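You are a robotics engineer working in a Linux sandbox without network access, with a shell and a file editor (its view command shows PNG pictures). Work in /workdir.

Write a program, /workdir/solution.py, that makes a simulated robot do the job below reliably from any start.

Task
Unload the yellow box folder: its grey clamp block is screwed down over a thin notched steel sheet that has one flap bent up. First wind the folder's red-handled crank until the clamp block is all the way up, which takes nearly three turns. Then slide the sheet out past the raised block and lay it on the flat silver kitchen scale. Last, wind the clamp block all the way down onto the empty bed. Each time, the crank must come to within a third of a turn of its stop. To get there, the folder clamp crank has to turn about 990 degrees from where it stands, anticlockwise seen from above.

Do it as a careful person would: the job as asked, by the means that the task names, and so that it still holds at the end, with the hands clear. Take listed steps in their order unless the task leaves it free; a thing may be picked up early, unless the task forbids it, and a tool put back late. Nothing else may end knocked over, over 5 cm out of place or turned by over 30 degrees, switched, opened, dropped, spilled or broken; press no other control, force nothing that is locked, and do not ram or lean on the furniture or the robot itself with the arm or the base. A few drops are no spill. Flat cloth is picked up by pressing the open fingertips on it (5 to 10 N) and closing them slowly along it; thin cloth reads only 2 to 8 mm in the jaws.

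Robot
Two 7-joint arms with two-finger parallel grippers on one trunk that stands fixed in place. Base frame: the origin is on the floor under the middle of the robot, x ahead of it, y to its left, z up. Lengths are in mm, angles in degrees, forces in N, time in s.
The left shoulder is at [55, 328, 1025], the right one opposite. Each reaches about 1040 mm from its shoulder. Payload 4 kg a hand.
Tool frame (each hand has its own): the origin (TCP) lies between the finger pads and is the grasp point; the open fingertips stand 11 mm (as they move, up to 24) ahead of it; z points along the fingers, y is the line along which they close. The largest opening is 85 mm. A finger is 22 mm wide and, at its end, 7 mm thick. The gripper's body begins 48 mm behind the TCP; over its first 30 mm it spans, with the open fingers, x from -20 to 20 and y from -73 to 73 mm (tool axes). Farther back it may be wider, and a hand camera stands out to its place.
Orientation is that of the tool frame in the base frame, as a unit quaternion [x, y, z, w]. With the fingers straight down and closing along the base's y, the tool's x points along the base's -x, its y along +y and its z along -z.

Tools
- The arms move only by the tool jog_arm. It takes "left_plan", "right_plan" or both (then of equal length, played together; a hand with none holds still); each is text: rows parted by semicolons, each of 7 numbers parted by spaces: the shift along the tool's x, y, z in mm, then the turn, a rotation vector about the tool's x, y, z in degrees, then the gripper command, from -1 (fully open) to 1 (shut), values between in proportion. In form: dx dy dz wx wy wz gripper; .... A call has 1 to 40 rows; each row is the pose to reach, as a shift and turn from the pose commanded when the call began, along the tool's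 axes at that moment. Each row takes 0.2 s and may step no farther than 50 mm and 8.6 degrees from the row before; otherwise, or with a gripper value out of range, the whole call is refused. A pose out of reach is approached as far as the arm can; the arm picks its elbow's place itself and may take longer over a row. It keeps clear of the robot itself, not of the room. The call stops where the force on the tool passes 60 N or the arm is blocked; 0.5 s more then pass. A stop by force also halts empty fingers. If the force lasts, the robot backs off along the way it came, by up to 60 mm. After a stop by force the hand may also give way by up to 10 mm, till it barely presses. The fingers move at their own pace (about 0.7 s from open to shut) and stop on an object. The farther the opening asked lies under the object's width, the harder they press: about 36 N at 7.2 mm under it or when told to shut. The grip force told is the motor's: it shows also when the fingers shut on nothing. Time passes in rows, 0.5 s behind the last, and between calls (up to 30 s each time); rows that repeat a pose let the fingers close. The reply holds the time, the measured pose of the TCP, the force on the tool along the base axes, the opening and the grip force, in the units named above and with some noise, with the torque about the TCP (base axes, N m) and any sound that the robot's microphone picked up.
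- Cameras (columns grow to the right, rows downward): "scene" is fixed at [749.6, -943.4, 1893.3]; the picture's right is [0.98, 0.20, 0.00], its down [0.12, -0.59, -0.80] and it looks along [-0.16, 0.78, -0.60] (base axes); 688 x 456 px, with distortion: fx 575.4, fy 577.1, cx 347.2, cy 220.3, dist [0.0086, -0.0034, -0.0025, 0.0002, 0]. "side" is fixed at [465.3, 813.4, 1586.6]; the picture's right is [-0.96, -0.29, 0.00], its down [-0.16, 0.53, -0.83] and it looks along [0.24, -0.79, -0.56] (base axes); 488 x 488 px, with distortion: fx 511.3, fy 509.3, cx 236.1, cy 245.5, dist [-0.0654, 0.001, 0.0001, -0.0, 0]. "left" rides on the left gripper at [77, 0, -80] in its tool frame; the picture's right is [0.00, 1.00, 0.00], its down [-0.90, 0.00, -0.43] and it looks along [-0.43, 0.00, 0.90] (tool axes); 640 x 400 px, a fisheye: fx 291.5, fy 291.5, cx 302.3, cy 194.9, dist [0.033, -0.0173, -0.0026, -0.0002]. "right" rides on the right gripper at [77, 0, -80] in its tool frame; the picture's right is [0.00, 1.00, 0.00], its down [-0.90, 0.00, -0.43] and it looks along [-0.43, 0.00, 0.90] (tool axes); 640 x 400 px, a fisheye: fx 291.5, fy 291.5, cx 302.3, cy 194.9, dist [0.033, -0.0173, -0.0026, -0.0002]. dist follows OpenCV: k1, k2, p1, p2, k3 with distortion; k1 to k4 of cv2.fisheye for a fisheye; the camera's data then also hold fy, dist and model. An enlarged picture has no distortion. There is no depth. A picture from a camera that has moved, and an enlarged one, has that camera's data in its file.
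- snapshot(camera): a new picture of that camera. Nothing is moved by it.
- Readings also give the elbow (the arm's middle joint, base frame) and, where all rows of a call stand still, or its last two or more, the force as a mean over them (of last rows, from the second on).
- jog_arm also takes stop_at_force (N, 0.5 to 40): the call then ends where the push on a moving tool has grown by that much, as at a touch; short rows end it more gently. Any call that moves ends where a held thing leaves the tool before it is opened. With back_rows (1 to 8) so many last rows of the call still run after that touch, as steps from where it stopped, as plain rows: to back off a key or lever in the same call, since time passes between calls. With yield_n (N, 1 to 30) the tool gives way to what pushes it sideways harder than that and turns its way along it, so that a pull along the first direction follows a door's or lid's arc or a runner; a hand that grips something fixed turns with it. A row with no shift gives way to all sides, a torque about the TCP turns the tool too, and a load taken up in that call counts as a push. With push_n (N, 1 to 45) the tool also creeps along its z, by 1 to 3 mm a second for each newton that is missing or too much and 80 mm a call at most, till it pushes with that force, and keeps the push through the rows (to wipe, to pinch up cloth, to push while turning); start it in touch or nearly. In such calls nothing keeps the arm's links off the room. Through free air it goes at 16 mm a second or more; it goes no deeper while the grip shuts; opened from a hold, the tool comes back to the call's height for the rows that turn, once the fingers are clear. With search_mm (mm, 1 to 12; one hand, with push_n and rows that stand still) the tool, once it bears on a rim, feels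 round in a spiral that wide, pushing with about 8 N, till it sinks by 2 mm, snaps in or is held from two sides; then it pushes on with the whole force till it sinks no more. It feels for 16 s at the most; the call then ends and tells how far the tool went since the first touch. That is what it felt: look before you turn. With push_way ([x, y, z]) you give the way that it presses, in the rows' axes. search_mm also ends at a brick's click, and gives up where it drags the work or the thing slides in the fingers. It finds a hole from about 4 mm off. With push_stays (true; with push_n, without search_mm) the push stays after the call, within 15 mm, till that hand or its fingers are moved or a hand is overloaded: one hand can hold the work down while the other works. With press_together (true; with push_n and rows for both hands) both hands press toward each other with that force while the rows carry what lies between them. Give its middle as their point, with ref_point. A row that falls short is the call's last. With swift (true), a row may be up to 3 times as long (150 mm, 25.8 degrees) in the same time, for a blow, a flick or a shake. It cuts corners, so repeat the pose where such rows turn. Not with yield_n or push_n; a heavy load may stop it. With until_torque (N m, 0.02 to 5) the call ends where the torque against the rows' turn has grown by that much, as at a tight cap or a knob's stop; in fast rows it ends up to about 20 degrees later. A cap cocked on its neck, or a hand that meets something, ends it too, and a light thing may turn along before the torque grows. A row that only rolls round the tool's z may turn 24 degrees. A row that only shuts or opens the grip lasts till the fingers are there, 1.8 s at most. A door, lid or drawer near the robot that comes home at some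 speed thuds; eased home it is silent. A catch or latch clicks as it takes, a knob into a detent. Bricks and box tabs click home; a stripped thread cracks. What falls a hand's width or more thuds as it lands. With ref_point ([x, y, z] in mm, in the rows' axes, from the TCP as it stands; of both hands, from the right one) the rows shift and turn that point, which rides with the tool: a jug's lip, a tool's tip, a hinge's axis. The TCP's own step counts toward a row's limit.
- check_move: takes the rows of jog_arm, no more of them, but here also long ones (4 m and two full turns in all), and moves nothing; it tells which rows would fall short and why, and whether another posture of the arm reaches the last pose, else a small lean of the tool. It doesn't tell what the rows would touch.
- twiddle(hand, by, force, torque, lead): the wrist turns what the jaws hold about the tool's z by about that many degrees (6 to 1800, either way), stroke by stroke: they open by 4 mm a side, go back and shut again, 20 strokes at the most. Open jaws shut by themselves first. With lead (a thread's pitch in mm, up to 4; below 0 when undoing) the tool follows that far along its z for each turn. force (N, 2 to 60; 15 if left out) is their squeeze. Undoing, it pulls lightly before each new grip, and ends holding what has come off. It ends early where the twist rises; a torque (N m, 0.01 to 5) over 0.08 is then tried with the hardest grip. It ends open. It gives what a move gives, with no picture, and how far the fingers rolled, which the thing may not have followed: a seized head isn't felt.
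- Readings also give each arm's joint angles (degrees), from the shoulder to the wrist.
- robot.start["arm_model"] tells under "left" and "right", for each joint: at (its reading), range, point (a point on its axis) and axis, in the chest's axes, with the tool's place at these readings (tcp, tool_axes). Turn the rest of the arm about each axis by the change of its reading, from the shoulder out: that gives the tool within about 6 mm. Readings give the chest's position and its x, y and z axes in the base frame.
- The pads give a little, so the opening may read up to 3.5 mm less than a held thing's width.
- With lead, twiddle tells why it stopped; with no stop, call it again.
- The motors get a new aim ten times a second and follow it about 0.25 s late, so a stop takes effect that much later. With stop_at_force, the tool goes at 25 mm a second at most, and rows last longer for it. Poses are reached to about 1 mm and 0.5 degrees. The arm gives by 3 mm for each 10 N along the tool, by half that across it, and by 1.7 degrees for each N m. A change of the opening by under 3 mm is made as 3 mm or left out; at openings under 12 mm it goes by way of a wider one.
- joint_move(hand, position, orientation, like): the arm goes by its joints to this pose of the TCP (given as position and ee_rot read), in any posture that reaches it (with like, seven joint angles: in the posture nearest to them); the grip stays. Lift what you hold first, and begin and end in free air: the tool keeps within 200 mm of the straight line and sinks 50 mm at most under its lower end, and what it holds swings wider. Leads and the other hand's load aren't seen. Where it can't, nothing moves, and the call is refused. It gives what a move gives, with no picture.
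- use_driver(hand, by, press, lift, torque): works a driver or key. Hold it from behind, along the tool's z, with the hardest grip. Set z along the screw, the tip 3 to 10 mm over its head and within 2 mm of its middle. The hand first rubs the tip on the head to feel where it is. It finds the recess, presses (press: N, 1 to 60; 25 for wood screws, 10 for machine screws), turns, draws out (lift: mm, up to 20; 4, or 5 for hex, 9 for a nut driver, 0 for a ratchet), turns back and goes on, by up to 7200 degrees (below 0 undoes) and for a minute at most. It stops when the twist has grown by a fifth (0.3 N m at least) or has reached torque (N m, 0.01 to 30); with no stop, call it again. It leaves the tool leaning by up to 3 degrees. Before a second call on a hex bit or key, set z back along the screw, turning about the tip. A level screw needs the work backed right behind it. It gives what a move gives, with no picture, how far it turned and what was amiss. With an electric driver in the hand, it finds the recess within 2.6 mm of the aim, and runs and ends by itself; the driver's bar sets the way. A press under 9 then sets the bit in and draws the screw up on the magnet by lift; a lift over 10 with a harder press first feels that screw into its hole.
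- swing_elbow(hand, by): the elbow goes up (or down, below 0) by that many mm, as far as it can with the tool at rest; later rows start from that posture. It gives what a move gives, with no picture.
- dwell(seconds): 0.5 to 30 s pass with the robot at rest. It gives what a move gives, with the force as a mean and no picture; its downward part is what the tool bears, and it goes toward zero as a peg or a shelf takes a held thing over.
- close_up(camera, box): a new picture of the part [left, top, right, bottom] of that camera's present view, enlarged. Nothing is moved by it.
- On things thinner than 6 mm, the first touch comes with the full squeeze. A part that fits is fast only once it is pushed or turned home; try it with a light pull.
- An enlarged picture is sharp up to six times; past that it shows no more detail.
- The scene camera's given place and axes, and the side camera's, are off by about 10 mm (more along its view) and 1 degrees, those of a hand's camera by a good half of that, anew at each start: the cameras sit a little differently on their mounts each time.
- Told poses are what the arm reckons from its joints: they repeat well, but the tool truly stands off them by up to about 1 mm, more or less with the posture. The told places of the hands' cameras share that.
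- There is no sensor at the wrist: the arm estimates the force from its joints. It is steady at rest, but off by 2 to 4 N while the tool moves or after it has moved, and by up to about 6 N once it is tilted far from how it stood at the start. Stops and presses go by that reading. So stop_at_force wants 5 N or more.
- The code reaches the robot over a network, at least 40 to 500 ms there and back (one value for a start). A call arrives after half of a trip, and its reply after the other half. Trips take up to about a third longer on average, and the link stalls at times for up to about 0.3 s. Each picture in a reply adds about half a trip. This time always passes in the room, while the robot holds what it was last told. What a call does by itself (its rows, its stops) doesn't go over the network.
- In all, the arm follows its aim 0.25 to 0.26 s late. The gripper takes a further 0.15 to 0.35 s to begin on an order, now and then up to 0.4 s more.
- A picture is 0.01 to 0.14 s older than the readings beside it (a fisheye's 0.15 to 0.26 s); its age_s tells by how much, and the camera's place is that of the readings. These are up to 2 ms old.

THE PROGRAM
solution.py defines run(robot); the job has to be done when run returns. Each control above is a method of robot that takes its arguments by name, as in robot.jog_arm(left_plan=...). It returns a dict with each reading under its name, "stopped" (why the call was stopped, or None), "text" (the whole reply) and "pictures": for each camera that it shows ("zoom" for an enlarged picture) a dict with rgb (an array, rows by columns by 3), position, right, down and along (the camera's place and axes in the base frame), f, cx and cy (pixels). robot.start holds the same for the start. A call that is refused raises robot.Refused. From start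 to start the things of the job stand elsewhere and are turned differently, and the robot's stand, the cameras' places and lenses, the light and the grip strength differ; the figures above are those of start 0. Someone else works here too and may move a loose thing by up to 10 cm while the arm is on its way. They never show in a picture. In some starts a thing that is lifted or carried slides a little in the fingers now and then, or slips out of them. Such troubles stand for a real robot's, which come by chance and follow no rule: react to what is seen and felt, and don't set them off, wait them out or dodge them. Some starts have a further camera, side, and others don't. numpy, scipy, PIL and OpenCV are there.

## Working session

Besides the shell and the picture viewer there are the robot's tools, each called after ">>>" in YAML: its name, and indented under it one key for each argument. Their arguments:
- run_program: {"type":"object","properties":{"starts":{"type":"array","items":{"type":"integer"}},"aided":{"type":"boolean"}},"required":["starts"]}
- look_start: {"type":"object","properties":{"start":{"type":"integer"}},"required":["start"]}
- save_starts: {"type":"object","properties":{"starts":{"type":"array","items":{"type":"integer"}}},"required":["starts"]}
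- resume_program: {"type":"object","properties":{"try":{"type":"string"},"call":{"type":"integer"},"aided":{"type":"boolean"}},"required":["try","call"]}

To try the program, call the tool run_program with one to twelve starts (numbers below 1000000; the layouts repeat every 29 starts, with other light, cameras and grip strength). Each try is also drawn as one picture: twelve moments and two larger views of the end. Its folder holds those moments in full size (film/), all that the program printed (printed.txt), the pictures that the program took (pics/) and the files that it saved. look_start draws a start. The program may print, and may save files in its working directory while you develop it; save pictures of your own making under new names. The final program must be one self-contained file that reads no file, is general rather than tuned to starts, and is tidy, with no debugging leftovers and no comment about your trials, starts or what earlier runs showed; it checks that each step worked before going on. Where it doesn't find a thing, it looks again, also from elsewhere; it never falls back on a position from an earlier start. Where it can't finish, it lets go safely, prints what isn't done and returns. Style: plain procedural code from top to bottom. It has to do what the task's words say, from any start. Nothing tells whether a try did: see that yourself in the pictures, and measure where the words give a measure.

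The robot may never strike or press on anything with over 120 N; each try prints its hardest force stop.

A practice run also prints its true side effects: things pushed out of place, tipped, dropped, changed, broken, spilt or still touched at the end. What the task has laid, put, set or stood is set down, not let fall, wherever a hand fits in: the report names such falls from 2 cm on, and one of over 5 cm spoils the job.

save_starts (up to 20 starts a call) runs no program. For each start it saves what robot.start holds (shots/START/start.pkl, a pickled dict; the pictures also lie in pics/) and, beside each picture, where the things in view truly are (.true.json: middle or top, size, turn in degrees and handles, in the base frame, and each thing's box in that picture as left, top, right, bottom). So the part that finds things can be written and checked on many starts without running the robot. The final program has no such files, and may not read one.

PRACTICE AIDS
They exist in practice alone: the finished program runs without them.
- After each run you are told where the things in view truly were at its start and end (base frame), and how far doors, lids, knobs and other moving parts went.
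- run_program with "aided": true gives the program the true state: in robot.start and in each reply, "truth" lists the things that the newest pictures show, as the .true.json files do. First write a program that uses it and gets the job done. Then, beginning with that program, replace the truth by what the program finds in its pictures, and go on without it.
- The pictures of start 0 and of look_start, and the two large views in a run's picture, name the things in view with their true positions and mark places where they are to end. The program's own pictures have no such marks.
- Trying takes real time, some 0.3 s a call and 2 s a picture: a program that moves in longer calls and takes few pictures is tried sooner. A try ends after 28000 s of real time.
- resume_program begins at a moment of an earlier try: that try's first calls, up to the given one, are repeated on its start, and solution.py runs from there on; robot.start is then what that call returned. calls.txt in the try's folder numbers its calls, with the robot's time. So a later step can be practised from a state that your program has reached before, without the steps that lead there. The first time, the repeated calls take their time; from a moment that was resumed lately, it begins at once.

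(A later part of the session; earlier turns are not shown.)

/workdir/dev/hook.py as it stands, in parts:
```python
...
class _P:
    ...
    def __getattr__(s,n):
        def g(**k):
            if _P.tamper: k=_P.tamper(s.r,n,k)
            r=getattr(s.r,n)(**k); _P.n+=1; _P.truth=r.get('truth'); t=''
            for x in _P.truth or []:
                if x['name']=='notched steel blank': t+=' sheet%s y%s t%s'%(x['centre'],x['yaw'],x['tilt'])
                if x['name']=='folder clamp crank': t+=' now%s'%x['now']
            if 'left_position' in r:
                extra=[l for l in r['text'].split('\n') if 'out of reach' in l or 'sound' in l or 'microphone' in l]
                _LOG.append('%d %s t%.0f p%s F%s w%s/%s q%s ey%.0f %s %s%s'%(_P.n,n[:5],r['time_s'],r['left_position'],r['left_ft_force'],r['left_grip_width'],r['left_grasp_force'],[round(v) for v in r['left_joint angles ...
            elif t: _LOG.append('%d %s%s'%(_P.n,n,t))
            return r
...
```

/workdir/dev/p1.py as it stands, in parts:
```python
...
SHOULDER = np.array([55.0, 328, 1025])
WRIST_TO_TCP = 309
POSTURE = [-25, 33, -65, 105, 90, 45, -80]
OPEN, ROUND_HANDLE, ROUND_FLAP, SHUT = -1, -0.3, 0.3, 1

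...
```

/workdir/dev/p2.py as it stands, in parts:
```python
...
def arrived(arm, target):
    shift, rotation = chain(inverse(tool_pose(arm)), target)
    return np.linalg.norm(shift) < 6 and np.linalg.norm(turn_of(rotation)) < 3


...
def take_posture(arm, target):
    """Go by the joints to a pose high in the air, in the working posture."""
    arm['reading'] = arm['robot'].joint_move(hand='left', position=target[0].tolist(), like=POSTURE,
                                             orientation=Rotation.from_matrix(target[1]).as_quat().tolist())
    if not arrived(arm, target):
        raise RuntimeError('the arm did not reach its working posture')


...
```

View /workdir/runs/015_start412/film.png

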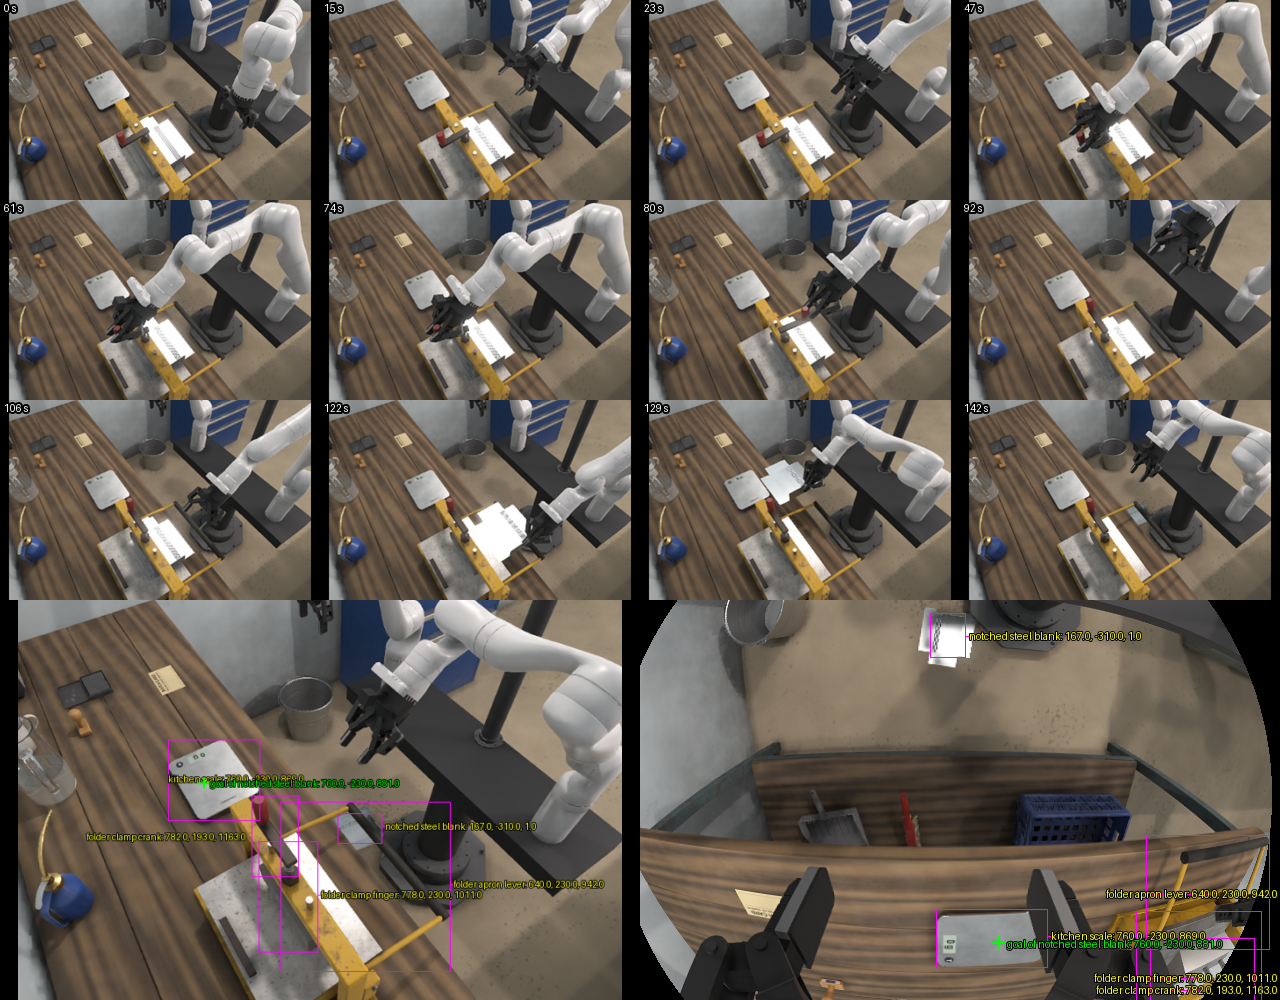

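```bash
cd /workdir && grep -E '^[0-9]+ (jog|joint|swing)' runs/015_start412/log.txt | sed -E 's/F\[[^]]*\] //; s/ now.*//' | cut -c1-150; for d in runs/01[2-5]_start*; do echo -n "$(basename $d) "; grep -E '^[0-9]+ joint' $d/log.txt | sed -E 's/.* q(\[[^]]*\]).*/\1/' | tr '\n' ' '; echo; done
```

```text
1 joint t9 p[479.6, 330.3, 1320.0] w85.2/0.1 q[24, -28, 18, 110, 6, 29, 2] ey415  
3 jog_a t12 p[480.4, 149.6, 1319.3] w85.2/0.0 q[-8, -21, -32, 104, 18, 29, -31] ey314  
5 jog_a t15 p[562.7, 173.2, 1185.6] w85.2/0.2 q[-69, -31, -77, 118, 5, 0, -72] ey127  
7 jog_a t19 p[581.1, 402.8, 1175.4] w85.2/0.0 q[-57, 11, -21, 110, 101, -58, -66] ey400  
9 jog_a t23 p[623.2, 273.3, 1255.7] w85.2/0.2 q[16, 6, 14, 76, 174, -56, -139] ey322  
11 jog_a t27 p[579.4, 227.9, 1340.6] w85.2/0.1 q[104, 22, 121, 81, 148, -56, -166] ey168  
12 joint t39 p[579.2, 228.6, 1340.9] w85.2/0.0 q[68, -6, 42, 81, 30, 54, -31] ey367  
14 jog_a t43 p[795.9, 233.4, 1237.8] w55.2/0.0 q[30, 26, 37, 65, -25, 39, 11] ey240  
15 jog_a t47 p[859.5, 228.6, 1192.2] w55.2/0.2 q[25, 36, 35, 57, -31, 38, 13] ey230  
16 jog_a t49 p[861.5, 227.8, 1192.1] w23.1/36.8 q[25, 37, 35, 56, -31, 39, 13] ey229  
17 jog_a t52 p[779.0, 303.1, 1193.9] w23.1/37.2 q[22, 23, 31, 77, -30, 30, 23] ey274  
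18 jog_a t55 p[687.6, 241.0, 1196.2] w22.8/37.4 q[49, 12, 47, 92, -9, 25, 0] ey262  
19 jog_a t58 p[774.0, 157.6, 1198.2] w23.1/37.7 q[43, 27, 41, 72, -16, 32, -3] ey201  
20 jog_a t61 p[861.5, 213.1, 1200.3] w23.1/37.1 q[24, 37, 31, 53, -23, 40, 6] ey232  
21 jog_a t64 p[779.1, 303.3, 1202.8] w23.1/37.5 q[20, 22, 28, 76, -26, 31, 20] ey282  
22 jog_a t68 p[689.8, 241.4, 1204.6] w22.8/38.0 q[43, 12, 39, 90, -3, 26, -6] ey274  
23 jog_a t70 p[774.0, 157.7, 1206.6] w23.1/37.3 q[40, 27, 36, 70, -10, 33, -7] ey211  
24 jog_a t74 p[862.2, 214.1, 1208.3] w23.1/36.8 q[22, 37, 27, 51, -18, 41, 4] ey242  
25 jog_a t77 p[779.9, 303.2, 1210.9] w23.1/37.7 q[16, 22, 21, 74, -20, 31, 15] ey293  
26 jog_a t80 p[690.1, 241.5, 1212.8] w22.8/37.4 q[39, 11, 33, 89, 1, 28, -8] ey282  
27 jog_a t82 p[715.4, 182.5, 1213.9] w22.8/37.7 q[43, 17, 34, 82, 2, 30, -14] ey250  
28 jog_a t86 p[779.1, 157.3, 1215.0] w23.1/37.7 q[35, 26, 28, 68, -4, 34, -10] ey228 stopped in row 7 (left hand): the force on the tool changed by as
29 jog_a t88 p[780.1, 154.7, 1214.8] w55.5/0.0 q[35, 26, 28, 68, -4, 34, -10] ey226  
30 jog_a t90 p[706.4, 159.9, 1266.3] w55.5/0.2 q[44, 16, 32, 74, 4, 39, -15] ey253  
31 jog_a t92 p[580.3, 229.3, 1341.1] w85.2/0.1 q[54, -4, 30, 80, 26, 53, -28] ey357  
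32 joint t100 p[579.5, 229.2, 1340.6] w85.2/0.0 q[70, -6, 43, 80, 30, 54, -31] ey367  
34 jog_a t102 p[589.4, 98.3, 1221.9] w85.2/0.1 q[122, -24, 88, 94, 10, 33, 16] ey464  
36 jog_a t106 p[590.4, 248.8, 1083.0] w85.2/0.1 q[150, -5, 135, 117, 55, 16, -61] ey333  
38 jog_a t109 p[651.1, 318.5, 1039.0] w30.0/0.1 q[145, -18, 138, 112, 63, 14, -57] ey389  
39 jog_a t113 p[702.7, 318.0, 992.6] w30.0/0.1 q[155, -28, 146, 106, 86, 14, -78] ey397  
40 jog_a t115 p[702.6, 318.7, 991.7] w0.9/30.8 q[153, -29, 144, 107, 87, 15, -79] ey405  
41 jog_a t116 p[702.6, 320.8, 994.2] w0.9/29.9 q[151, -29, 141, 106, 87, 17, -77] ey413  
42 jog_a t122 p[571.2, 321.5, 995.1] w0.9/30.5 q[131, -15, 124, 129, 115, 13, -110] ey399  
43 jog_a t124 p[571.5, 317.6, 1030.7] w0.9/30.0 q[130, -8, 126, 125, 70, 7, -68] ey362  
44 jog_a t129 p[571.6, 37.4, 1028.8] w0.9/29.8 q[175, -51, 92, 105, 99, 87, -102] ey344  ['left hand out of reach, approached as far as the arm can: r
45 swing t131 p[571.5, 37.4, 1029.2] w0.9/29.9 q[175, -50, 93, 105, 98, 86, -102] ey343  ['left hand out of reach, approached as far as the arm can: r
46 jog_a t132 p[571.6, 37.3, 1029.5] w0.9/30.2 q[175, -49, 94, 105, 98, 84, -102] ey343  ['left hand out of reach, approached as far as the arm can: r
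47 swing t133 p[571.7, 37.4, 1029.6] w0.9/30.1 q[175, -48, 95, 105, 97, 84, -103] ey342  ['left hand out of reach, approached as far as the arm can: r
48 jog_a t135 p[572.3, 38.4, 1015.0] w0.9/30.7 q[176, -52, 92, 107, 101, 87, -104] ey344  ['left hand out of reach, approached as far as the arm can: 
49 jog_a t137 p[572.0, 38.9, 1015.3] w55.5/0.1 q[175, -52, 92, 107, 101, 87, -104] ey345  
50 jog_a t142 p[506.0, 38.0, 1076.7] w55.5/0.1 q[175, -43, 85, 108, 90, 91, -105] ey343  
012_start0 [23, -27, 18, 110, 4, 29, 4] [22, -13, 15, 87, 10, 51, -8] [19, -13, 13, 87, 8, 51, -6] [20, -13, 13, 87, 9, 51, -7] [19, -13, 13, 87, 8, 51, -6] [19, -13, 13, 87, 9, 51, -7] [18, -13, 12, 87, 9, 50, -7] [22, -13, 15, 87, 10, 51, -7] [20, -13, 14, 87, 9, 51, -7] [20, -13, 14, 87, 9, 51, -7] 
012_start1 [24, -27, 18, 110, 5, 29, 3] [29, -15, -1, 89, 29, 58, -35] [27, -15, -2, 89, 28, 58, -34] [30, -15, 0, 89, 29, 58, -35] [28, -15, -2, 89, 28, 58, -35] 
012_start11 [24, -28, 18, 110, 5, 28, 4] [25, -17, 4, 90, 22, 55, -24] [23, -17, 4, 90, 21, 55, -23] [23, -18, 4, 91, 20, 55, -23] [26, -18, 5, 90, 21, 55, -24] 
012_start194 [22, -27, 18, 110, 4, 28, 4] [-26, 25, -109, 77, 78, 89, -66] [-30, 20, -103, 77, 70, 82, -63] [-32, 18, -102, 76, 67, 80, -61] [-32, 17, -101, 76, 66, 80, -61] 
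012_start2 [23, -27, 18, 110, 5, 29, 3] [28, -11, -10, 86, 34, 62, -43] [28, -11, -10, 85, 33, 62, -43] [29, -11, -10, 85, 33, 62, -43] [28, -11, -9, 85, 33, 62, -42] [27, -11, -11, 85, 33, 62, -43] [28, -11, -10, 86, 33, 62, -43] [30, -11, -9, 85, 34, 63, -44] [30, -11, -9, 86, 34, 62, -43] [32, -11, -8, 86, 35, 63, -44] 
012_start256 [23, -27, 17, 110, 5, 28, 4] [24, -9, 0, 85, 24, 54, -29] [26, -9, 1, 85, 24, 54, -29] [25, -9, 0, 85, 24, 54, -29] [26, -9, 1, 85, 25, 54, -30] [24, -9, 0, 85, 24, 54, -29] [28, -9, 3, 85, 26, 55, -30] [28, -9, 2, 85, 25, 55, -30] 
012_start349 [23, -27, 18, 110, 4, 29, 4] [29, -15, -1, 89, 29, 58, -34] [28, -15, -2, 88, 28, 58, -34] [26, -15, -3, 89, 28, 58, -34] [29, -15, -1, 89, 29, 58, -35] 
012_start7 [23, -28, 18, 110, 5, 28, 4] [22, -19, 12, 92, 13, 53, -10] [21, -19, 11, 91, 13, 54, -11] [21, -19, 11, 92, 13, 53, -11] [22, -19, 12, 91, 13, 53, -11] 
013_start0 [22, -27, 18, 110, 4, 29, 4] [20, -13, 14, 87, 9, 51, -7] [18, -13, 12, 87, 8, 51, -6] [19, -13, 13, 87, 9, 51, -7] [20, -13, 14, 87, 9, 51, -8] 
013_start2 [23, -27, 18, 110, 5, 28, 3] [29, -11, -9, 86, 34, 62, -43] [28, -11, -10, 86, 33, 62, -42] [28, -11, -10, 86, 33, 62, -43] [30, -11, -9, 86, 34, 62, -43] 
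013_start256 [23, -27, 18, 110, 4, 28, 4] [24, -9, -1, 85, 25, 54, -30] [23, -9, -1, 85, 25, 54, -30] [26, -9, 1, 85, 25, 54, -30] [26, -9, 2, 85, 25, 54, -30] 
013_start7 [24, -28, 18, 110, 5, 28, 3] [21, -19, 11, 91, 14, 54, -11] [20, -19, 11, 92, 13, 53, -11] [20, -19, 11, 91, 12, 53, -10] [21, -19, 11, 91, 14, 54, -11] [22, -19, 11, 91, 14, 53, -12] 
014_start0 [22, -27, 18, 110, 4, 29, 4] [20, -13, 14, 87, 9, 50, -8] [18, -13, 12, 87, 8, 51, -6] [18, -13, 13, 87, 8, 51, -6] [20, -13, 14, 87, 9, 50, -7] 
014_start2 [23, -27, 18, 110, 5, 28, 3] [29, -11, -9, 86, 34, 61, -43] [28, -11, -10, 86, 33, 62, -43] [26, -11, -12, 86, 33, 62, -43] [30, -11, -8, 86, 33, 62, -43] 
014_start3 [24, -28, 18, 110, 5, 28, 4] [-2, 15, -50, 64, 51, 66, -47] [-1, 14, -48, 65, 49, 64, -47] [-3, 15, -50, 65, 50, 65, -47] [-2, 15, -49, 64, 49, 65, -46] 
014_start7 [23, -28, 18, 110, 5, 28, 4] [22, -20, 12, 91, 14, 54, -11] [20, -20, 10, 91, 14, 54, -11] [20, -19, 11, 91, 13, 54, -11] [21, -20, 11, 91, 13, 53, -11] 
015_start404 [23, -27, 18, 110, 4, 28, 4] [24, -9, -1, 85, 26, 54, -31] [25, -9, 0, 85, 25, 54, -31] [29, -9, 3, 84, 26, 55, -32] [26, -9, 1, 84, 25, 55, -30] 
015_start406 [22, -27, 17, 110, 4, 28, 4] [21, -13, 14, 88, 10, 50, -8] [18, -13, 13, 87, 8, 50, -6] [19, -13, 14, 87, 8, 50, -7] [19, -13, 13, 87, 9, 50, -7] 
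015_start409 [24, -28, 18, 110, 5, 28, 3] [-9, 18, -62, 65, 57, 67, -50] [-6, 16, -55, 65, 52, 66, -47] [-9, 18, -62, 65, 56, 67, -50] [-6, 16, -54, 65, 52, 65, -48] 
015_start410 [23, -27, 18, 110, 4, 29, 4] [30, -15, 0, 89, 29, 58, -35] [28, -14, -2, 89, 28, 58, -34] [27, -15, -3, 89, 29, 58, -35] [29, -14, -1, 89, 28, 58, -34] 
015_start412 [24, -28, 18, 110, 6, 29, 2] [68, -6, 42, 81, 30, 54, -31] [70, -6, 43, 80, 30, 54, -31] 
015_start415 [24, -27, 18, 109, 5, 29, 4] [-80, 6, -107, 78, 32, 55, -32] [-82, 5, -108, 78, 31, 54, -31] [-59, 17, -106, 78, 56, 66, -46] [-62, 15, -105, 78, 51, 63, -44] 
015_start416 [25, -28, 18, 110, 7, 29, 2] [28, -14, -1, 88, 29, 58, -34] [28, -14, -1, 88, 28, 58, -34] [26, -14, -3, 88, 28, 58, -33] [29, -14, -1, 89, 29, 58, -34] 
015_start418 [23, -27, 18, 110, 5, 28, 3] [12, -6, -31, 81, 36, 64, -48] [13, -6, -31, 81, 36, 65, -48] [16, -6, -28, 81, 37, 65, -49] [18, -6, -27, 81, 37, 65, -49] 
015_start419 [23, -27, 18, 110, 5, 29, 3] [21, -19, 11, 91, 13, 53, -11] [21, -19, 11, 91, 14, 53, -11] [20, -19, 10, 92, 13, 53, -11] [22, -19, 12, 91, 14, 54, -11] 
015_start421 [23, -27, 18, 110, 4, 28, 4] [21, -19, 11, 91, 13, 53, -11] [19, -19, 10, 91, 12, 53, -10] [20, -19, 11, 91, 13, 53, -11] [22, -19, 12, 91, 13, 54, -11] 
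015_start422 [23, -27, 18, 110, 4, 28, 4] [22, -6, -10, 82, 30, 57, -38] [22, -5, -10, 81, 31, 58, -38] [22, -5, -11, 81, 30, 58, -38] [30, -5, -4, 81, 32, 59, -40] 
015_start423 [23, -27, 18, 110, 5, 28, 3] [28, -15, -1, 89, 28, 58, -34] [27, -15, -2, 89, 28, 58, -34] [28, -15, -2, 89, 28, 58, -34] [29, -15, -1, 88, 28, 58, -34] 
```

```bash
cd /workdir && cat dev/kin.py dev/k2.py; grep -E '^(31|32|33) ' runs/015_start412/calls.txt | cut -c1-600
```

```text
import numpy as np,pickle
from scipy.spatial.transform import Rotation as Rot
from scipy.optimize import least_squares
exec(open('/workdir/dev/lib0.py').read())
D=pickle.load(open('/workdir/shots/0/start.pkl','rb'))
def fk(h,q,pts=False):
    m=D['arm_model'][h]; R=np.eye(3); t=np.zeros(3); P=[]
    for a,p,ax,v in zip(m['at'],m['point'],m['axis'],q):
        p=np.array(p); ax=np.array(ax)/np.linalg.norm(ax)
        P.append(R@p+t+[0,0,1024.8])
        Ri=Rot.from_rotvec(ax*np.radians(v-a)).as_matrix()
        t=R@(p-Ri@p)+t; R=R@Ri
    T=np.array(m['tool_axes']).T
    if pts: return P
    return R@np.array(m['tcp'])+t+[0,0,1024.8],R@T
def elbow_circle(h,p,R):
    """returns wrist dist, and for elbow swivel angle from up: q6 angle"""
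    sh=np.array([60,330 if h=='left' else -330,1025.]); w=p-R[:,2]*309.5
    d=np.linalg.norm(w-sh); a,b=421.,314.4
    if d>a+b or d<245: return d,None
    u=(w-sh)/d; up=np.array([0,0,1.])-u*u[2]; up/=np.linalg.norm(up); s=np.cross(u,up)
    l=(a*a-b*b+d*d)/(2*d); r=np.sqrt(a*a-l*l); out=[]
    for ang in (0,):
        e=sh+u*l+r*(up*np.cos(np.radians(ang))+s*np.sin(np.radians(ang)))
        f=(w-e)/b
        out.append(np.degrees(np.arccos(f@R[:,2])))
    return d,out[0]
if __name__=='__main__':
  for px,py in [(682,330),(682,130),(832,330),(832,130)]:
    for tilt in (45,55,60,65,70,80):
        ds=[];qs=[]
        for a in range(0,360,15):
          for z in (1190,1215):
            p=np.array([px+73*np.cos(np.radians(a)),py+73*np.sin(np.radians(a)),z])
            d,q=elbow_circle('left',p,aim(tilt,np.degrees(np.arctan2(py-330,px-60))))
            ds.append(d); qs.append(q if q is not None else np.nan)
        print(px,py,tilt,'d %.0f..%.0f q6 %.0f..%.0f'%(min(ds),max(ds),np.nanmin(qs),np.nanmax(qs)))
  print('sheet')
  for px,py in [(682,330),(682,130),(832,330),(832,130)]:
    for tilt in (20,30,40,45,50,60):
        o=[]
        for p,yaw in [((px-70,py+90,990),0),((px-200,py+90,995),0),((px-22-20,py-460+110,905),0),((px-22+55,py-460+80,905),-35),((px-22+78,py-460+45,905),-60),((px-22+90,py-460,905),-90)]:
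            d,q=elbow_circle('left',np.array(p,float),aim(tilt,yaw)); o.append('%.0f/%s'%(d,'--' if q is None else '%.0f'%q))
        print(px,py,tilt,o)
import sys; sys.path.insert(0,'dev')
from kin import *
np.set_printoptions(suppress=True,precision=0,linewidth=200)
m=D['arm_model']['left']; print(m['range'],m['at']); print(np.array(fk('left',[0]*7,True)))
def ik(p,R,q0,swivel=None):
    def f(q):
        a,b=fk('left',q); r=[*(a-p),*Rot.from_matrix(b@R.T).as_rotvec()*300]
        if swivel is None: return np.r_[r,(q-q0)*0.02]
        P=fk('left',q,True); sh,e,w=P[1],P[3],P[5]; sh=np.array([60,330,1025.]); u=(p-R[:,2]*309.5-sh); u/=np.linalg.norm(u); up=np.array([0,0,1.])-u*u[2]; up/=np.linalg.norm(up); s=np.cross(up,u)
        return np.r_[r,np.degrees(np.arctan2((e-sh)@s,(e-sh)@up))-swivel,(q-q0)*0.002]
    q=least_squares(f,q0).x; return q
if __name__=='__main__':
  for px,py in [(682,330),(682,130),(832,330),(832,130)]:
    print(px,py); t=np.interp(px,[682,832],[47,58]); cy=np.degrees(np.arctan2(py-330,px-60))/2
    for name,p,R in [('g1',(450,330,1280),aim(68,-8)),('g2',(450,150,1280),aim(68,-8)),('cr near',(px-90,py,1200),aim(55,cy)),('cr far',(px+80,py,1200),aim(55,cy)),('s1',(px-190,py+20,1082),aim(t,0)),('pinch',(px-78,py+90,991),aim(t,0)),('pull',(px-208,py+90,1028),aim(t,0)),('side',(px-208,py-100,1028),aim(t,0)),('side2',(px-170,py-240,1028),aim(t,-30)),('place',(px-9,py-359,909),aim(t,-35))]:
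        o=[]
        for sw in (0,35):
            q=ik(np.array(p,float),R,np.array([-40,30,50,100,-30,40,0.]) if sw else np.array([10,10,0,100,0,40,0.]),sw); o.append('%s e%s'%(q,fk('left',q,True)[3]))
        print('  %-8s'%name,*o)
31 92.4 s jog_arm
32 99.6 s joint_move
33 100.0 s snapshot
```

```bash
cd /workdir && cat > dev/jq.py <<'E'
import sys,re,glob,numpy as np
seen=set()
for d in sorted(glob.glob('runs/%s_start*'%sys.argv[1]),key=lambda s:int(s.split('start')[1])):
    L=open(d+'/log.txt').read().split('\n'); m=re.search(r'sheet\[(\d+)\.\d, (\d+)\.',L[0]); key=int(m[1])+52,int(m[2])
    if len(sys.argv)>2 and key in seen: continue
    seen.add(key)
    i=[k for k,l in enumerate(L) if l.startswith('## find_scale')][0]; j=([k for k,l in enumerate(L) if l.startswith('## lies_on')]+[len(L)])[0]
    o=[]
    for l in L[i-8:j]:
        m=re.search(r' q(\[.*?\]) ey',l)
        if m:
            q=eval(m[1]); s='%d,%d,%d|%d,%d'%(q[0],q[1],q[2],q[4],q[6])
            if not o or np.abs(np.array(q)-last).max()>12: o.append(s); last=np.array(q)
    print(d[9:],key,' '.join(o))
E
python dev/jq.py '01[2-5]' u
```

```text
start0 (732, 330) 68,-8,70|-44,69 21,-5,25|-9,13 16,11,38|-71,80 11,22,32|-92,97 10,6,35|-101,116 12,1,34|-73,87 22,12,-25|74,-101 -11,26,-47|58,-41 20,26,-5|61,-52 6,45,-36|61,-41 14,45,-19|71,-57 5,42,-35|64,-44 -7,19,-49|54,-45 -34,47,-89|42,8
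start1 (682, 230) 72,-14,47|-16,33 -14,-9,-30|40,-53 -21,4,-24|36,-37 25,15,28|58,-62 48,-5,43|-40,39 23,-8,17|-116,114 46,18,-18|-113,73 19,23,-28|-117,120 29,28,-14|-69,70 56,43,32|-68,53 49,45,19|-79,68 58,40,33|-67,52 91,22,59|-48,33 52,19,40|-61,70
start2 (682, 180) 82,-12,49|-8,21 -1,-5,-32|56,-76 -10,4,-23|62,-70 -4,16,-18|102,-108 -7,-1,-24|110,-123 -3,-7,-19|62,-74 35,27,-41|73,-110 12,32,-48|78,-71 18,36,-40|97,-92 21,52,-43|80,-62 20,28,-49|75,-74 -14,51,-95|70,-23
start3 (832, 130) -21,31,-72|32,-4 22,16,-8|59,-74 15,23,-1|115,-125 8,20,-15|131,-143 44,38,-16|80,-104 22,44,-29|76,-63 27,47,-19|105,-96 26,68,-38|68,-38 24,44,-41|61,-45 6,57,-73|49,8
start7 (682, 330) 72,-24,57|-14,43 15,-12,18|0,4 92,-11,105|-20,37 125,-20,136|-16,35 70,-17,85|-11,33 49,-15,64|-11,31 -69,-27,-92|-13,-23 -153,-15,-174|-64,71 -141,-23,-158|-113,120 -134,-37,-147|-98,93 -132,-43,-144|-116,107 -133,-34,-147|-100,96 -102,-13,-125|-58,56 -138,-19,-131|-66,85
start11 (682, 280) 74,-20,52|-14,37 -2,-10,-8|19,-24 28,2,38|-59,65 21,16,35|-106,109 25,-3,37|-125,135 43,-12,46|-128,137 34,14,-26|-109,73 6,21,-35|-116,122 50,25,22|-123,120 15,41,-31|-112,125 21,42,-20|-104,112 34,41,1|-105,106 16,38,-28|-110,121 12,15,-37|-120,120 -31,48,-95|-124,170
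start194 (732, 130) -28,46,-112|77,-41 -28,30,-90|88,-98 -30,47,-77|102,-92 -38,36,-88|99,-108 25,46,-67|91,-106 10,54,-75|94,-64 22,69,-71|94,-47 16,50,-76|95,-70 -3,58,-95|77,-20
start256 (732, 230) 92,-10,72|-26,45 25,-2,7|54,-64 -2,9,-5|23,-24 28,4,29|19,-20 90,17,107|96,-97 99,74,118|101,-162 81,63,102|78,-119 68,73,92|71,-130 90,60,107|83,-126 63,49,95|82,-104
start412 (782, 230) 122,-24,88|10,16 150,-5,135|55,-61 145,-18,138|63,-57 155,-28,146|86,-78 131,-15,124|115,-110 130,-8,126|70,-68 175,-51,92|99,-102
start418 (682, 130) 48,-3,16|-21,27 28,0,-14|63,-89 18,5,-5|66,-81 20,16,1|91,-104 25,1,-5|94,-116 25,-3,-5|71,-92 53,28,-20|65,-104 30,32,-29|65,-65 37,35,-17|80,-83 32,53,-31|61,-50 36,29,-30|64,-67 -5,45,-80|61,-21
start422 (732, 180) 37,0,19|-39,50 25,1,-2|62,-78 11,10,0|50,-57 23,20,18|58,-67 80,10,76|40,-50 116,4,109|39,-46 94,32,56|16,-62 41,29,2|10,-13 38,49,0|10,-12 57,25,14|12,-22 6,30,-33|-7,30
```

```bash
cd /workdir && python - <<'E'
s=open('dev/p2.py').read()
s=s.replace("""    if not arrived(arm, target):
        raise RuntimeError('the arm did not reach its working posture')
""","""    too_high = arm['reading']['left_elbow'][2] - ELBOW_HEIGHT
    if too_high > 10:
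        arm['reading'] = arm['robot'].swing_elbow(hand='left', by=-too_high)
    if not arrived(arm, target):
        raise RuntimeError('the arm did not reach its working posture')
""")
open('dev/p2.py','w').write(s)
s=open('dev/p1.py').read()
s=s.replace("WRIST_TO_TCP = 309\n","WRIST_TO_TCP = 309\nELBOW_HEIGHT = 1360\n")
open('dev/p1.py','w').write(s)
s=open('dev/hook.py').read()
s=s.replace("ey%.0f %s %s%s'","ey%.0f ez%.0f %s %s%s'").replace("r['left_elbow'][1],","r['left_elbow'][1],r['left_elbow'][2],")
open('dev/hook.py','w').write(s)
E
cat dev/p1.py dev/p2.py dev/hook.py > solution.py
```

```text
(no output)
```

>>> run_program:
  starts: [412,7,3]
  aided: true

```text
start 412: the program ran to its end; ended at 40 s after 17 calls; force stops 0; side effects: none; picture: runs/016_start412/film.png
truly, at the start (base frame, mm): folder clamp crank middle [819.0, 230.0, 1141.0], turned to 90.0 degrees (shut 0.0, open 1080.0); notched steel blank middle [730.0, 230.0, 961.0], turned 90.0 degrees; kitchen scale middle [760.0, -230.0, 869.0], turned 0.0 degrees; long flap middle [652.0, 230.0, 961.0], turned to 0.0 degrees (shut 0.0, open 90.0); folder apron lever middle [640.0, 230.0, 942.0], turned to -0.0 degrees (shut 0.0, open 93.0); end flap middle [730.0, 320.0, 984.0], turned to 90.0 degrees (shut 0.0, open 90.0); folder clamp finger middle [778.0, 230.0, 989.0], slid to 2.0 (shut 0.0, open 24.0); end flap middle [730.0, 117.0, 961.0], turned to 1.0 degrees (shut 0.0, open 90.0); long flap middle [809.0, 230.0, 962.0], turned to 3.2 degrees (shut 0.0, open 90.0)
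truly, at the end (base frame, mm): folder clamp crank middle [819.0, 230.0, 1141.0], turned to 90.0 degrees (shut 0.0, open 1080.0); notched steel blank middle [730.0, 230.0, 961.0], turned 90.0 degrees; kitchen scale middle [760.0, -230.0, 869.0], turned 0.0 degrees; long flap middle [652.0, 230.0, 961.0], turned to 0.0 degrees (shut 0.0, open 90.0); end flap middle [730.0, 320.0, 984.0], turned to 90.0 degrees (shut 0.0, open 90.0); folder apron lever middle [640.0, 230.0, 942.0], turned to -0.0 degrees (shut 0.0, open 93.0); folder clamp finger middle [778.0, 230.0, 989.0], slid to 2.0 (shut 0.0, open 24.0)
truly, parts that move: folder clamp crank turns from 0 (shut) to 1080 (open) degrees: 90 at the start, 90 to 90 on the way, 90 at the end; long flap turns from 0 (shut) to 90 (open) degrees: 0 at the start, 0 to 0 on the way, 0 at the end; folder apron lever turns from 0 (shut) to 93 (open) degrees: -0 at the start, -0 to -0 on the way, -0 at the end; end flap turns from 0 (shut) to 90 (open) degrees: 90 at the start, 90 to 90 on the way, 90 at the end; folder clamp finger slides from 0 (shut) to 24 (open) mm: 2 at the start, 2 to 2 on the way, 2 at the end; end flap turns from 0 (shut) to 90 (open) degrees: 1 at the start, 1 to 1 on the way, 1 at the end; long flap turns from 0 (shut) to 90 (open) degrees: 3.2 at the start, 3.2 to 3.2 on the way, 3.2 at the end; long flap turns from 0 (shut) to 90 (open) degrees: 0 at the start, 0 to 0 on the way, 0 at the end
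Stopped, as the arm cannot reach [ 580.  229. 1341.]. Not done: wind the clamp block up, lay the sheet on the scale, wind the clamp block down.

start 7: the program ran to its end; ended at 203 s after 86 calls; force stops 0; side effects: none; picture: runs/016_start7/film.png
truly, at the start (base frame, mm): folder clamp crank middle [719.0, 330.0, 1141.0], turned to 90.0 degrees (shut 0.0, open 1080.0); notched steel blank middle [630.0, 330.0, 961.0], turned 90.0 degrees; kitchen scale middle [660.0, -130.0, 869.0], turned 0.0 degrees; long flap middle [552.0, 330.0, 961.0], turned to 0.0 degrees (shut 0.0, open 90.0); folder apron lever middle [540.0, 330.0, 942.0], turned to -0.0 degrees (shut 0.0, open 93.0); end flap middle [630.0, 420.0, 984.0], turned to 90.0 degrees (shut 0.0, open 90.0); end flap middle [630.0, 217.0, 961.0], turned to 1.0 degrees (shut 0.0, open 90.0); folder clamp finger middle [678.0, 330.0, 989.0], slid to 2.0 (shut 0.0, open 24.0); long flap middle [709.0, 330.0, 962.0], turned to 3.2 degrees (shut 0.0, open 90.0); batch card middle [610.0, -590.0, 860.0], turned -90.0 degrees; kitchen scale tare button middle [715.0, -216.0, 879.0], slid to -0.0 (shut 0.0, open 2.0)
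truly, at the end (base frame, mm): folder clamp crank middle [682.0, 293.0, 1139.0], turned to 0.0 degrees (shut 0.0, open 1080.0); notched steel blank middle [641.0, -121.0, 879.0], turned 55.0 degrees; kitchen scale middle [660.0, -130.0, 869.0], turned 0.0 degrees; end flap middle [576.0, -214.0, 879.0], turned to 1.0 degrees (shut 0.0, open 90.0); folder apron lever middle [540.0, 330.0, 942.0], turned to -0.0 degrees (shut 0.0, open 93.0); folder clamp finger middle [678.0, 330.0, 987.0], slid to -0.0 (shut 0.0, open 24.0); long flap middle [576.0, -76.0, 878.0], turned to -0.0 degrees (shut 0.0, open 90.0); batch card middle [610.0, -590.0, 860.0], turned -90.0 degrees; kitchen scale tare button middle [715.0, -216.0, 879.0], slid to -0.0 (shut 0.0, open 2.0); long flap middle [705.0, -165.0, 880.0], turned to 3.2 degrees (shut 0.0, open 90.0)
truly, parts that move: folder clamp crank turns from 0 (shut) to 1080 (open) degrees: 90 at the start, -0 to 1080 on the way, 0 at the end; long flap turns from 0 (shut) to 90 (open) degrees: 0 at the start, 0 to 0 on the way, -0 at the end; folder apron lever turns from 0 (shut) to 93 (open) degrees: -0 at the start, -0 to -0 on the way, -0 at the end; end flap turns from 0 (shut) to 90 (open) degrees: 90 at the start, 90 to 90 on the way, 90 at the end; end flap turns from 0 (shut) to 90 (open) degrees: 1 at the start, 1 to 1 on the way, 1 at the end; folder clamp finger slides from 0 (shut) to 24 (open) mm: 2 at the start, -0 to 24 on the way, -0 at the end; long flap turns from 0 (shut) to 90 (open) degrees: 3.2 at the start, 3.2 to 3.2 on the way, 3.2 at the end; kitchen scale tare button slides from 0 (shut) to 2 (open) mm: -0 at the start, -0 to -0 on the way, -0 at the end
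Done: the sheet lies on the scale and the clamp block is down on the empty bed.

start 3: the program ran to its end; ended at 231 s after 86 calls; force stops 0; side effects: none; picture: runs/016_start3/film.png
truly, at the start (base frame, mm): folder clamp crank middle [869.0, 130.0, 1141.0], turned to 90.0 degrees (shut 0.0, open 1080.0); notched steel blank middle [780.0, 130.0, 961.0], turned 90.0 degrees; kitchen scale middle [810.0, -330.0, 869.0], turned 0.0 degrees; folder apron lever middle [690.0, 130.0, 942.0], turned to -0.0 degrees (shut 0.0, open 93.0); long flap middle [702.0, 130.0, 961.0], turned to 0.0 degrees (shut 0.0, open 90.0); end flap middle [780.0, 220.0, 984.0], turned to 90.0 degrees (shut 0.0, open 90.0)
truly, at the end (base frame, mm): folder clamp crank middle [833.0, 93.0, 1139.0], turned to 1.0 degrees (shut 0.0, open 1080.0); notched steel blank middle [790.0, -321.0, 879.0], turned 55.0 degrees; kitchen scale middle [810.0, -330.0, 869.0], turned 0.0 degrees; folder apron lever middle [690.0, 130.0, 942.0], turned to -0.0 degrees (shut 0.0, open 93.0); folder clamp finger middle [828.0, 130.0, 987.0], slid to 0.0 (shut 0.0, open 24.0); long flap middle [726.0, -275.0, 878.0], turned to -0.0 degrees (shut 0.0, open 90.0); end flap middle [724.0, -413.0, 879.0], turned to 1.0 degrees (shut 0.0, open 90.0)
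truly, parts that move: folder clamp crank turns from 0 (shut) to 1080 (open) degrees: 90 at the start, 1 to 1079.9 on the way, 1 at the end; folder apron lever turns from 0 (shut) to 93 (open) degrees: -0 at the start, -0 to -0 on the way, -0 at the end; long flap turns from 0 (shut) to 90 (open) degrees: 0 at the start, 0 to 0 on the way, -0 at the end; end flap turns from 0 (shut) to 90 (open) degrees: 90 at the start, 1 to 90 on the way, 1 at the end; long flap turns from 0 (shut) to 90 (open) degrees: 0 at the start, 0 to 0 on the way, -0 at the end; end flap turns from 0 (shut) to 90 (open) degrees: 1 at the start, 1 to 1 on the way, 1 at the end; folder clamp finger slides from 0 (shut) to 24 (open) mm: 2 at the start, 0 to 24 on the way, 0 at the end; end flap turns from 0 (shut) to 90 (open) degrees: 90 at the start, 90 to 90 on the way, 90 at the end
Done: the sheet lies on the scale and the clamp block is down on the empty bed.
```

```bash
cd /workdir && for s in 412 7 3; do echo == $s; grep -E '^[0-9]+ (jog|joint|swing)' runs/016_start$s/log.txt | sed -E 's/F\[[^]]*\] w[^ ]* //; s/ now.*//; s/\.[0-9]//g; s/, /,/g' | cut -c1-130 | awk -v s=$s 'NR<=12 || (NR>=27 && NR<=48)'; done
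```

```text
== 412
1 joint t9 p[479,330,1320] q[24,-27,18,110,5,28,4] ey412 ez1399  
2 swing t12 p[480,330,1320] q[64,-37,28,110,56,45,-41] ey558 ez1362  
4 jog_a t15 p[480,149,1318] q[58,-17,8,106,61,48,-67] ey436 ez1428  
6 jog_a t18 p[563,173,1185] q[46,1,5,120,96,44,-152] ey326 ez1445  
8 jog_a t23 p[583,402,1175] q[82,-46,80,111,176,-20,-126] ey629 ez1319  
10 jog_a t27 p[624,273,1255] q[175,-6,173,76,175,-56,-137] ey316 ez1443  
12 jog_a t29 p[612,264,1277] q[175,-3,172,78,176,-53,-148] ey314 ez1445  ['left hand out of reach,approached as far as the arm can
13 swing t30 p[612,264,1277] q[175,-3,172,78,176,-53,-148] ey314 ez1445  ['left hand out of reach,approached as far as the arm can
14 jog_a t32 p[605,258,1288] q[175,-1,172,80,175,-51,-155] ey313 ez1446  ['left hand out of reach,approached as far as the arm can
15 swing t33 p[605,259,1288] q[175,-1,172,80,175,-51,-155] ey313 ez1446  ['left hand out of reach,approached as far as the arm can
16 jog_a t35 p[605,259,1288] q[175,-1,172,80,175,-51,-155] ey313 ez1446  
17 jog_a t39 p[539,268,1348] q[151,7,156,75,167,-64,-149] ey288 ez1442  
== 7
1 joint t8 p[479,330,1320] q[23,-28,18,110,5,28,4] ey411 ez1399  
2 swing t10 p[480,329,1320] q[64,-37,28,110,56,45,-41] ey557 ez1363  
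4 jog_a t12 p[480,150,1320] q[59,-17,9,105,60,48,-66] ey437 ez1428  
6 jog_a t15 p[464,271,1189] q[41,-20,2,136,93,41,-144] ey428 ez1420  
8 jog_a t18 p[486,503,1177] q[61,-45,84,108,155,-42,-99] ey591 ez1328  
10 jog_a t20 p[525,371,1259] q[33,-9,39,88,174,-58,-128] ey370 ez1441  
12 jog_a t22 p[480,330,1341] q[-8,-18,-4,91,175,-52,-176] ey316 ez1424  
13 joint t32 p[481,330,1341] q[22,-20,12,92,14,53,-12] ey387 ez1422  
14 swing t35 p[481,330,1340] q[98,-37,32,92,67,86,-51] ey575 ez1364  
16 jog_a t38 p[696,329,1236] q[126,-42,74,86,82,65,-50] ey550 ez1340  
17 jog_a t42 p[762,329,1191] q[135,-48,84,82,88,61,-50] ey542 ez1310  
18 jog_a t44 p[763,330,1192] q[134,-48,84,82,89,60,-50] ey543 ez1310  
33 jog_a t82 p[481,330,1341] q[90,-34,32,91,61,79,-47] ey559 ez1378  
34 joint t86 p[480,330,1340] q[21,-19,11,91,13,54,-11] ey385 ez1422  
35 swing t90 p[481,330,1340] q[99,-37,32,92,67,86,-50] ey575 ez1364  
37 jog_a t92 p[490,199,1220] q[120,-60,40,107,66,71,-27] ey642 ez1238  
39 jog_a t95 p[492,350,1082] q[102,-50,51,131,85,70,-77] ey641 ez1298  
41 jog_a t96 p[552,419,1039] q[103,-61,64,125,93,66,-64] ey683 ez1236  
42 jog_a t100 p[603,419,991] q[111,-65,76,122,103,64,-66] ey680 ez1210  
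43 jog_a t101 p[603,420,991] q[110,-65,75,122,103,64,-66] ey682 ez1208  
44 jog_a t102 p[603,421,994] q[110,-65,75,122,103,64,-66] ey681 ez1210  
45 jog_a t108 p[473,422,993] q[94,-62,60,140,95,65,-72] ey699 ez1224  
46 jog_a t110 p[472,420,1030] q[92,-59,55,136,87,66,-68] ey688 ez1245  
47 jog_a t115 p[472,110,1028] q[160,-26,93,125,84,65,-112] ey378 ez1407  
48 jog_a t118 p[561,44,1030] q[149,-45,89,115,93,45,-68] ey471 ez1326  
49 jog_a t119 p[561,44,960] q[154,-52,96,121,110,46,-81] ey465 ez1291  
51 jog_a t122 p[668,-30,967] q[166,-59,102,99,108,44,-68] ey404 ez1245  
52 jog_a t123 p[669,-30,938] q[167,-62,105,100,114,44,-73] ey402 ez1228  
54 jog_a t126 p[669,-30,918] q[167,-64,106,101,118,45,-76] ey401 ez1213  
55 jog_a t127 p[669,-30,918] q[167,-64,105,101,118,45,-76] ey401 ez1213  
56 jog_a t129 p[656,-21,976] q[164,-57,102,101,107,44,-70] ey411 ez1257  
57 jog_a t131 p[515,2,1079] q[152,-39,82,116,90,49,-74] ey442 ez1357  
59 jog_a t133 p[589,73,1141] q[143,-63,63,96,73,63,-18] ey546 ez1222  
61 jog_a t137 p[480,329,1341] q[100,-37,32,91,68,88,-51] ey575 ez1363  
== 3
1 joint t8 p[480,330,1320] q[24,-27,18,110,5,29,3] ey412 ez1399  
2 swing t11 p[479,330,1320] q[64,-37,28,110,56,45,-41] ey557 ez1363  
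4 jog_a t15 p[480,149,1320] q[57,-17,7,105,60,47,-66] ey435 ez1428  
6 jog_a t18 p[614,72,1195] q[50,14,4,102,88,48,-144] ey253 ez1432  
8 jog_a t25 p[632,302,1185] q[40,19,78,111,83,-70,-72] ey246 ez1420  
10 jog_a t28 p[673,172,1266] q[60,35,95,62,124,-76,-122] ey122 ez1366  
12 jog_a t31 p[630,129,1340] q[80,40,118,68,122,-71,-166] ey62 ez1343  
13 joint t40 p[631,129,1341] q[-1,14,-47,65,48,64,-46] ey339 ez1434  
14 swing t44 p[631,128,1340] q[-11,38,-106,64,96,95,-57] ey391 ez1358  
16 jog_a t48 p[846,136,1238] q[-4,57,-99,43,105,74,-35] ey366 ez1257  
17 jog_a t52 p[913,129,1191] q[4,63,-95,27,105,66,-27] ey318 ez1223  
18 jog_a t54 p[912,128,1192] q[4,63,-95,27,105,66,-26] ey318 ez1224  
33 jog_a t98 p[631,129,1340] q[-12,36,-102,64,91,92,-57] ey394 ez1370  
34 joint t102 p[631,129,1341] q[-2,14,-49,64,49,65,-46] ey341 ez1433  
35 swing t105 p[631,129,1340] q[-11,38,-106,64,96,95,-57] ey391 ez1358  
37 jog_a t108 p[641,0,1221] q[-15,61,-119,78,91,73,-30] ey440 ez1233  
39 jog_a t111 p[641,149,1082] q[-20,57,-101,101,105,89,-85] ey462 ez1260  
41 jog_a t114 p[696,218,1030] q[-30,65,-97,108,120,80,-85] ey529 ez1206  
42 jog_a t118 p[754,220,991] q[-27,71,-91,100,126,75,-82] ey520 ez1170  
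43 jog_a t120 p[753,220,991] q[-27,71,-91,100,126,75,-82] ey520 ez1170  
44 jog_a t121 p[753,221,994] q[-27,70,-92,100,126,74,-81] ey522 ez1172  
45 jog_a t127 p[623,221,994] q[-30,66,-97,123,122,87,-98] ey534 ez1205  
46 jog_a t129 p[622,218,1030] q[-31,62,-100,120,117,86,-95] ey532 ez1229  
47 jog_a t134 p[625,-90,1028] q[19,64,-83,82,119,95,-98] ey219 ez1214  
48 jog_a t137 p[711,-153,1030] q[6,71,-90,74,116,58,-57] ey302 ez1169  
49 jog_a t140 p[710,-152,960] q[5,76,-87,79,124,56,-64] ey306 ez1130  
51 jog_a t143 p[819,-231,959] q[22,81,-87,36,110,45,-34] ey185 ez1095  
52 jog_a t145 p[819,-231,930] q[21,84,-88,38,113,44,-36] ey189 ez1078  
54 jog_a t148 p[820,-232,910] q[21,85,-86,39,114,42,-38] ey190 ez1067  
55 jog_a t150 p[820,-232,910] q[21,85,-86,39,114,42,-38] ey190 ez1067  
56 jog_a t151 p[806,-223,966] q[19,80,-88,43,113,47,-38] ey204 ez1101  
57 jog_a t154 p[665,-196,1079] q[15,66,-92,64,106,68,-51] ey242 ez1205  
59 jog_a t157 p[739,-126,1140] q[7,67,-104,43,83,66,0] ey297 ez1195  
61 jog_a t161 p[631,130,1341] q[-13,34,-98,64,87,89,-57] ey394 ez1378  
```

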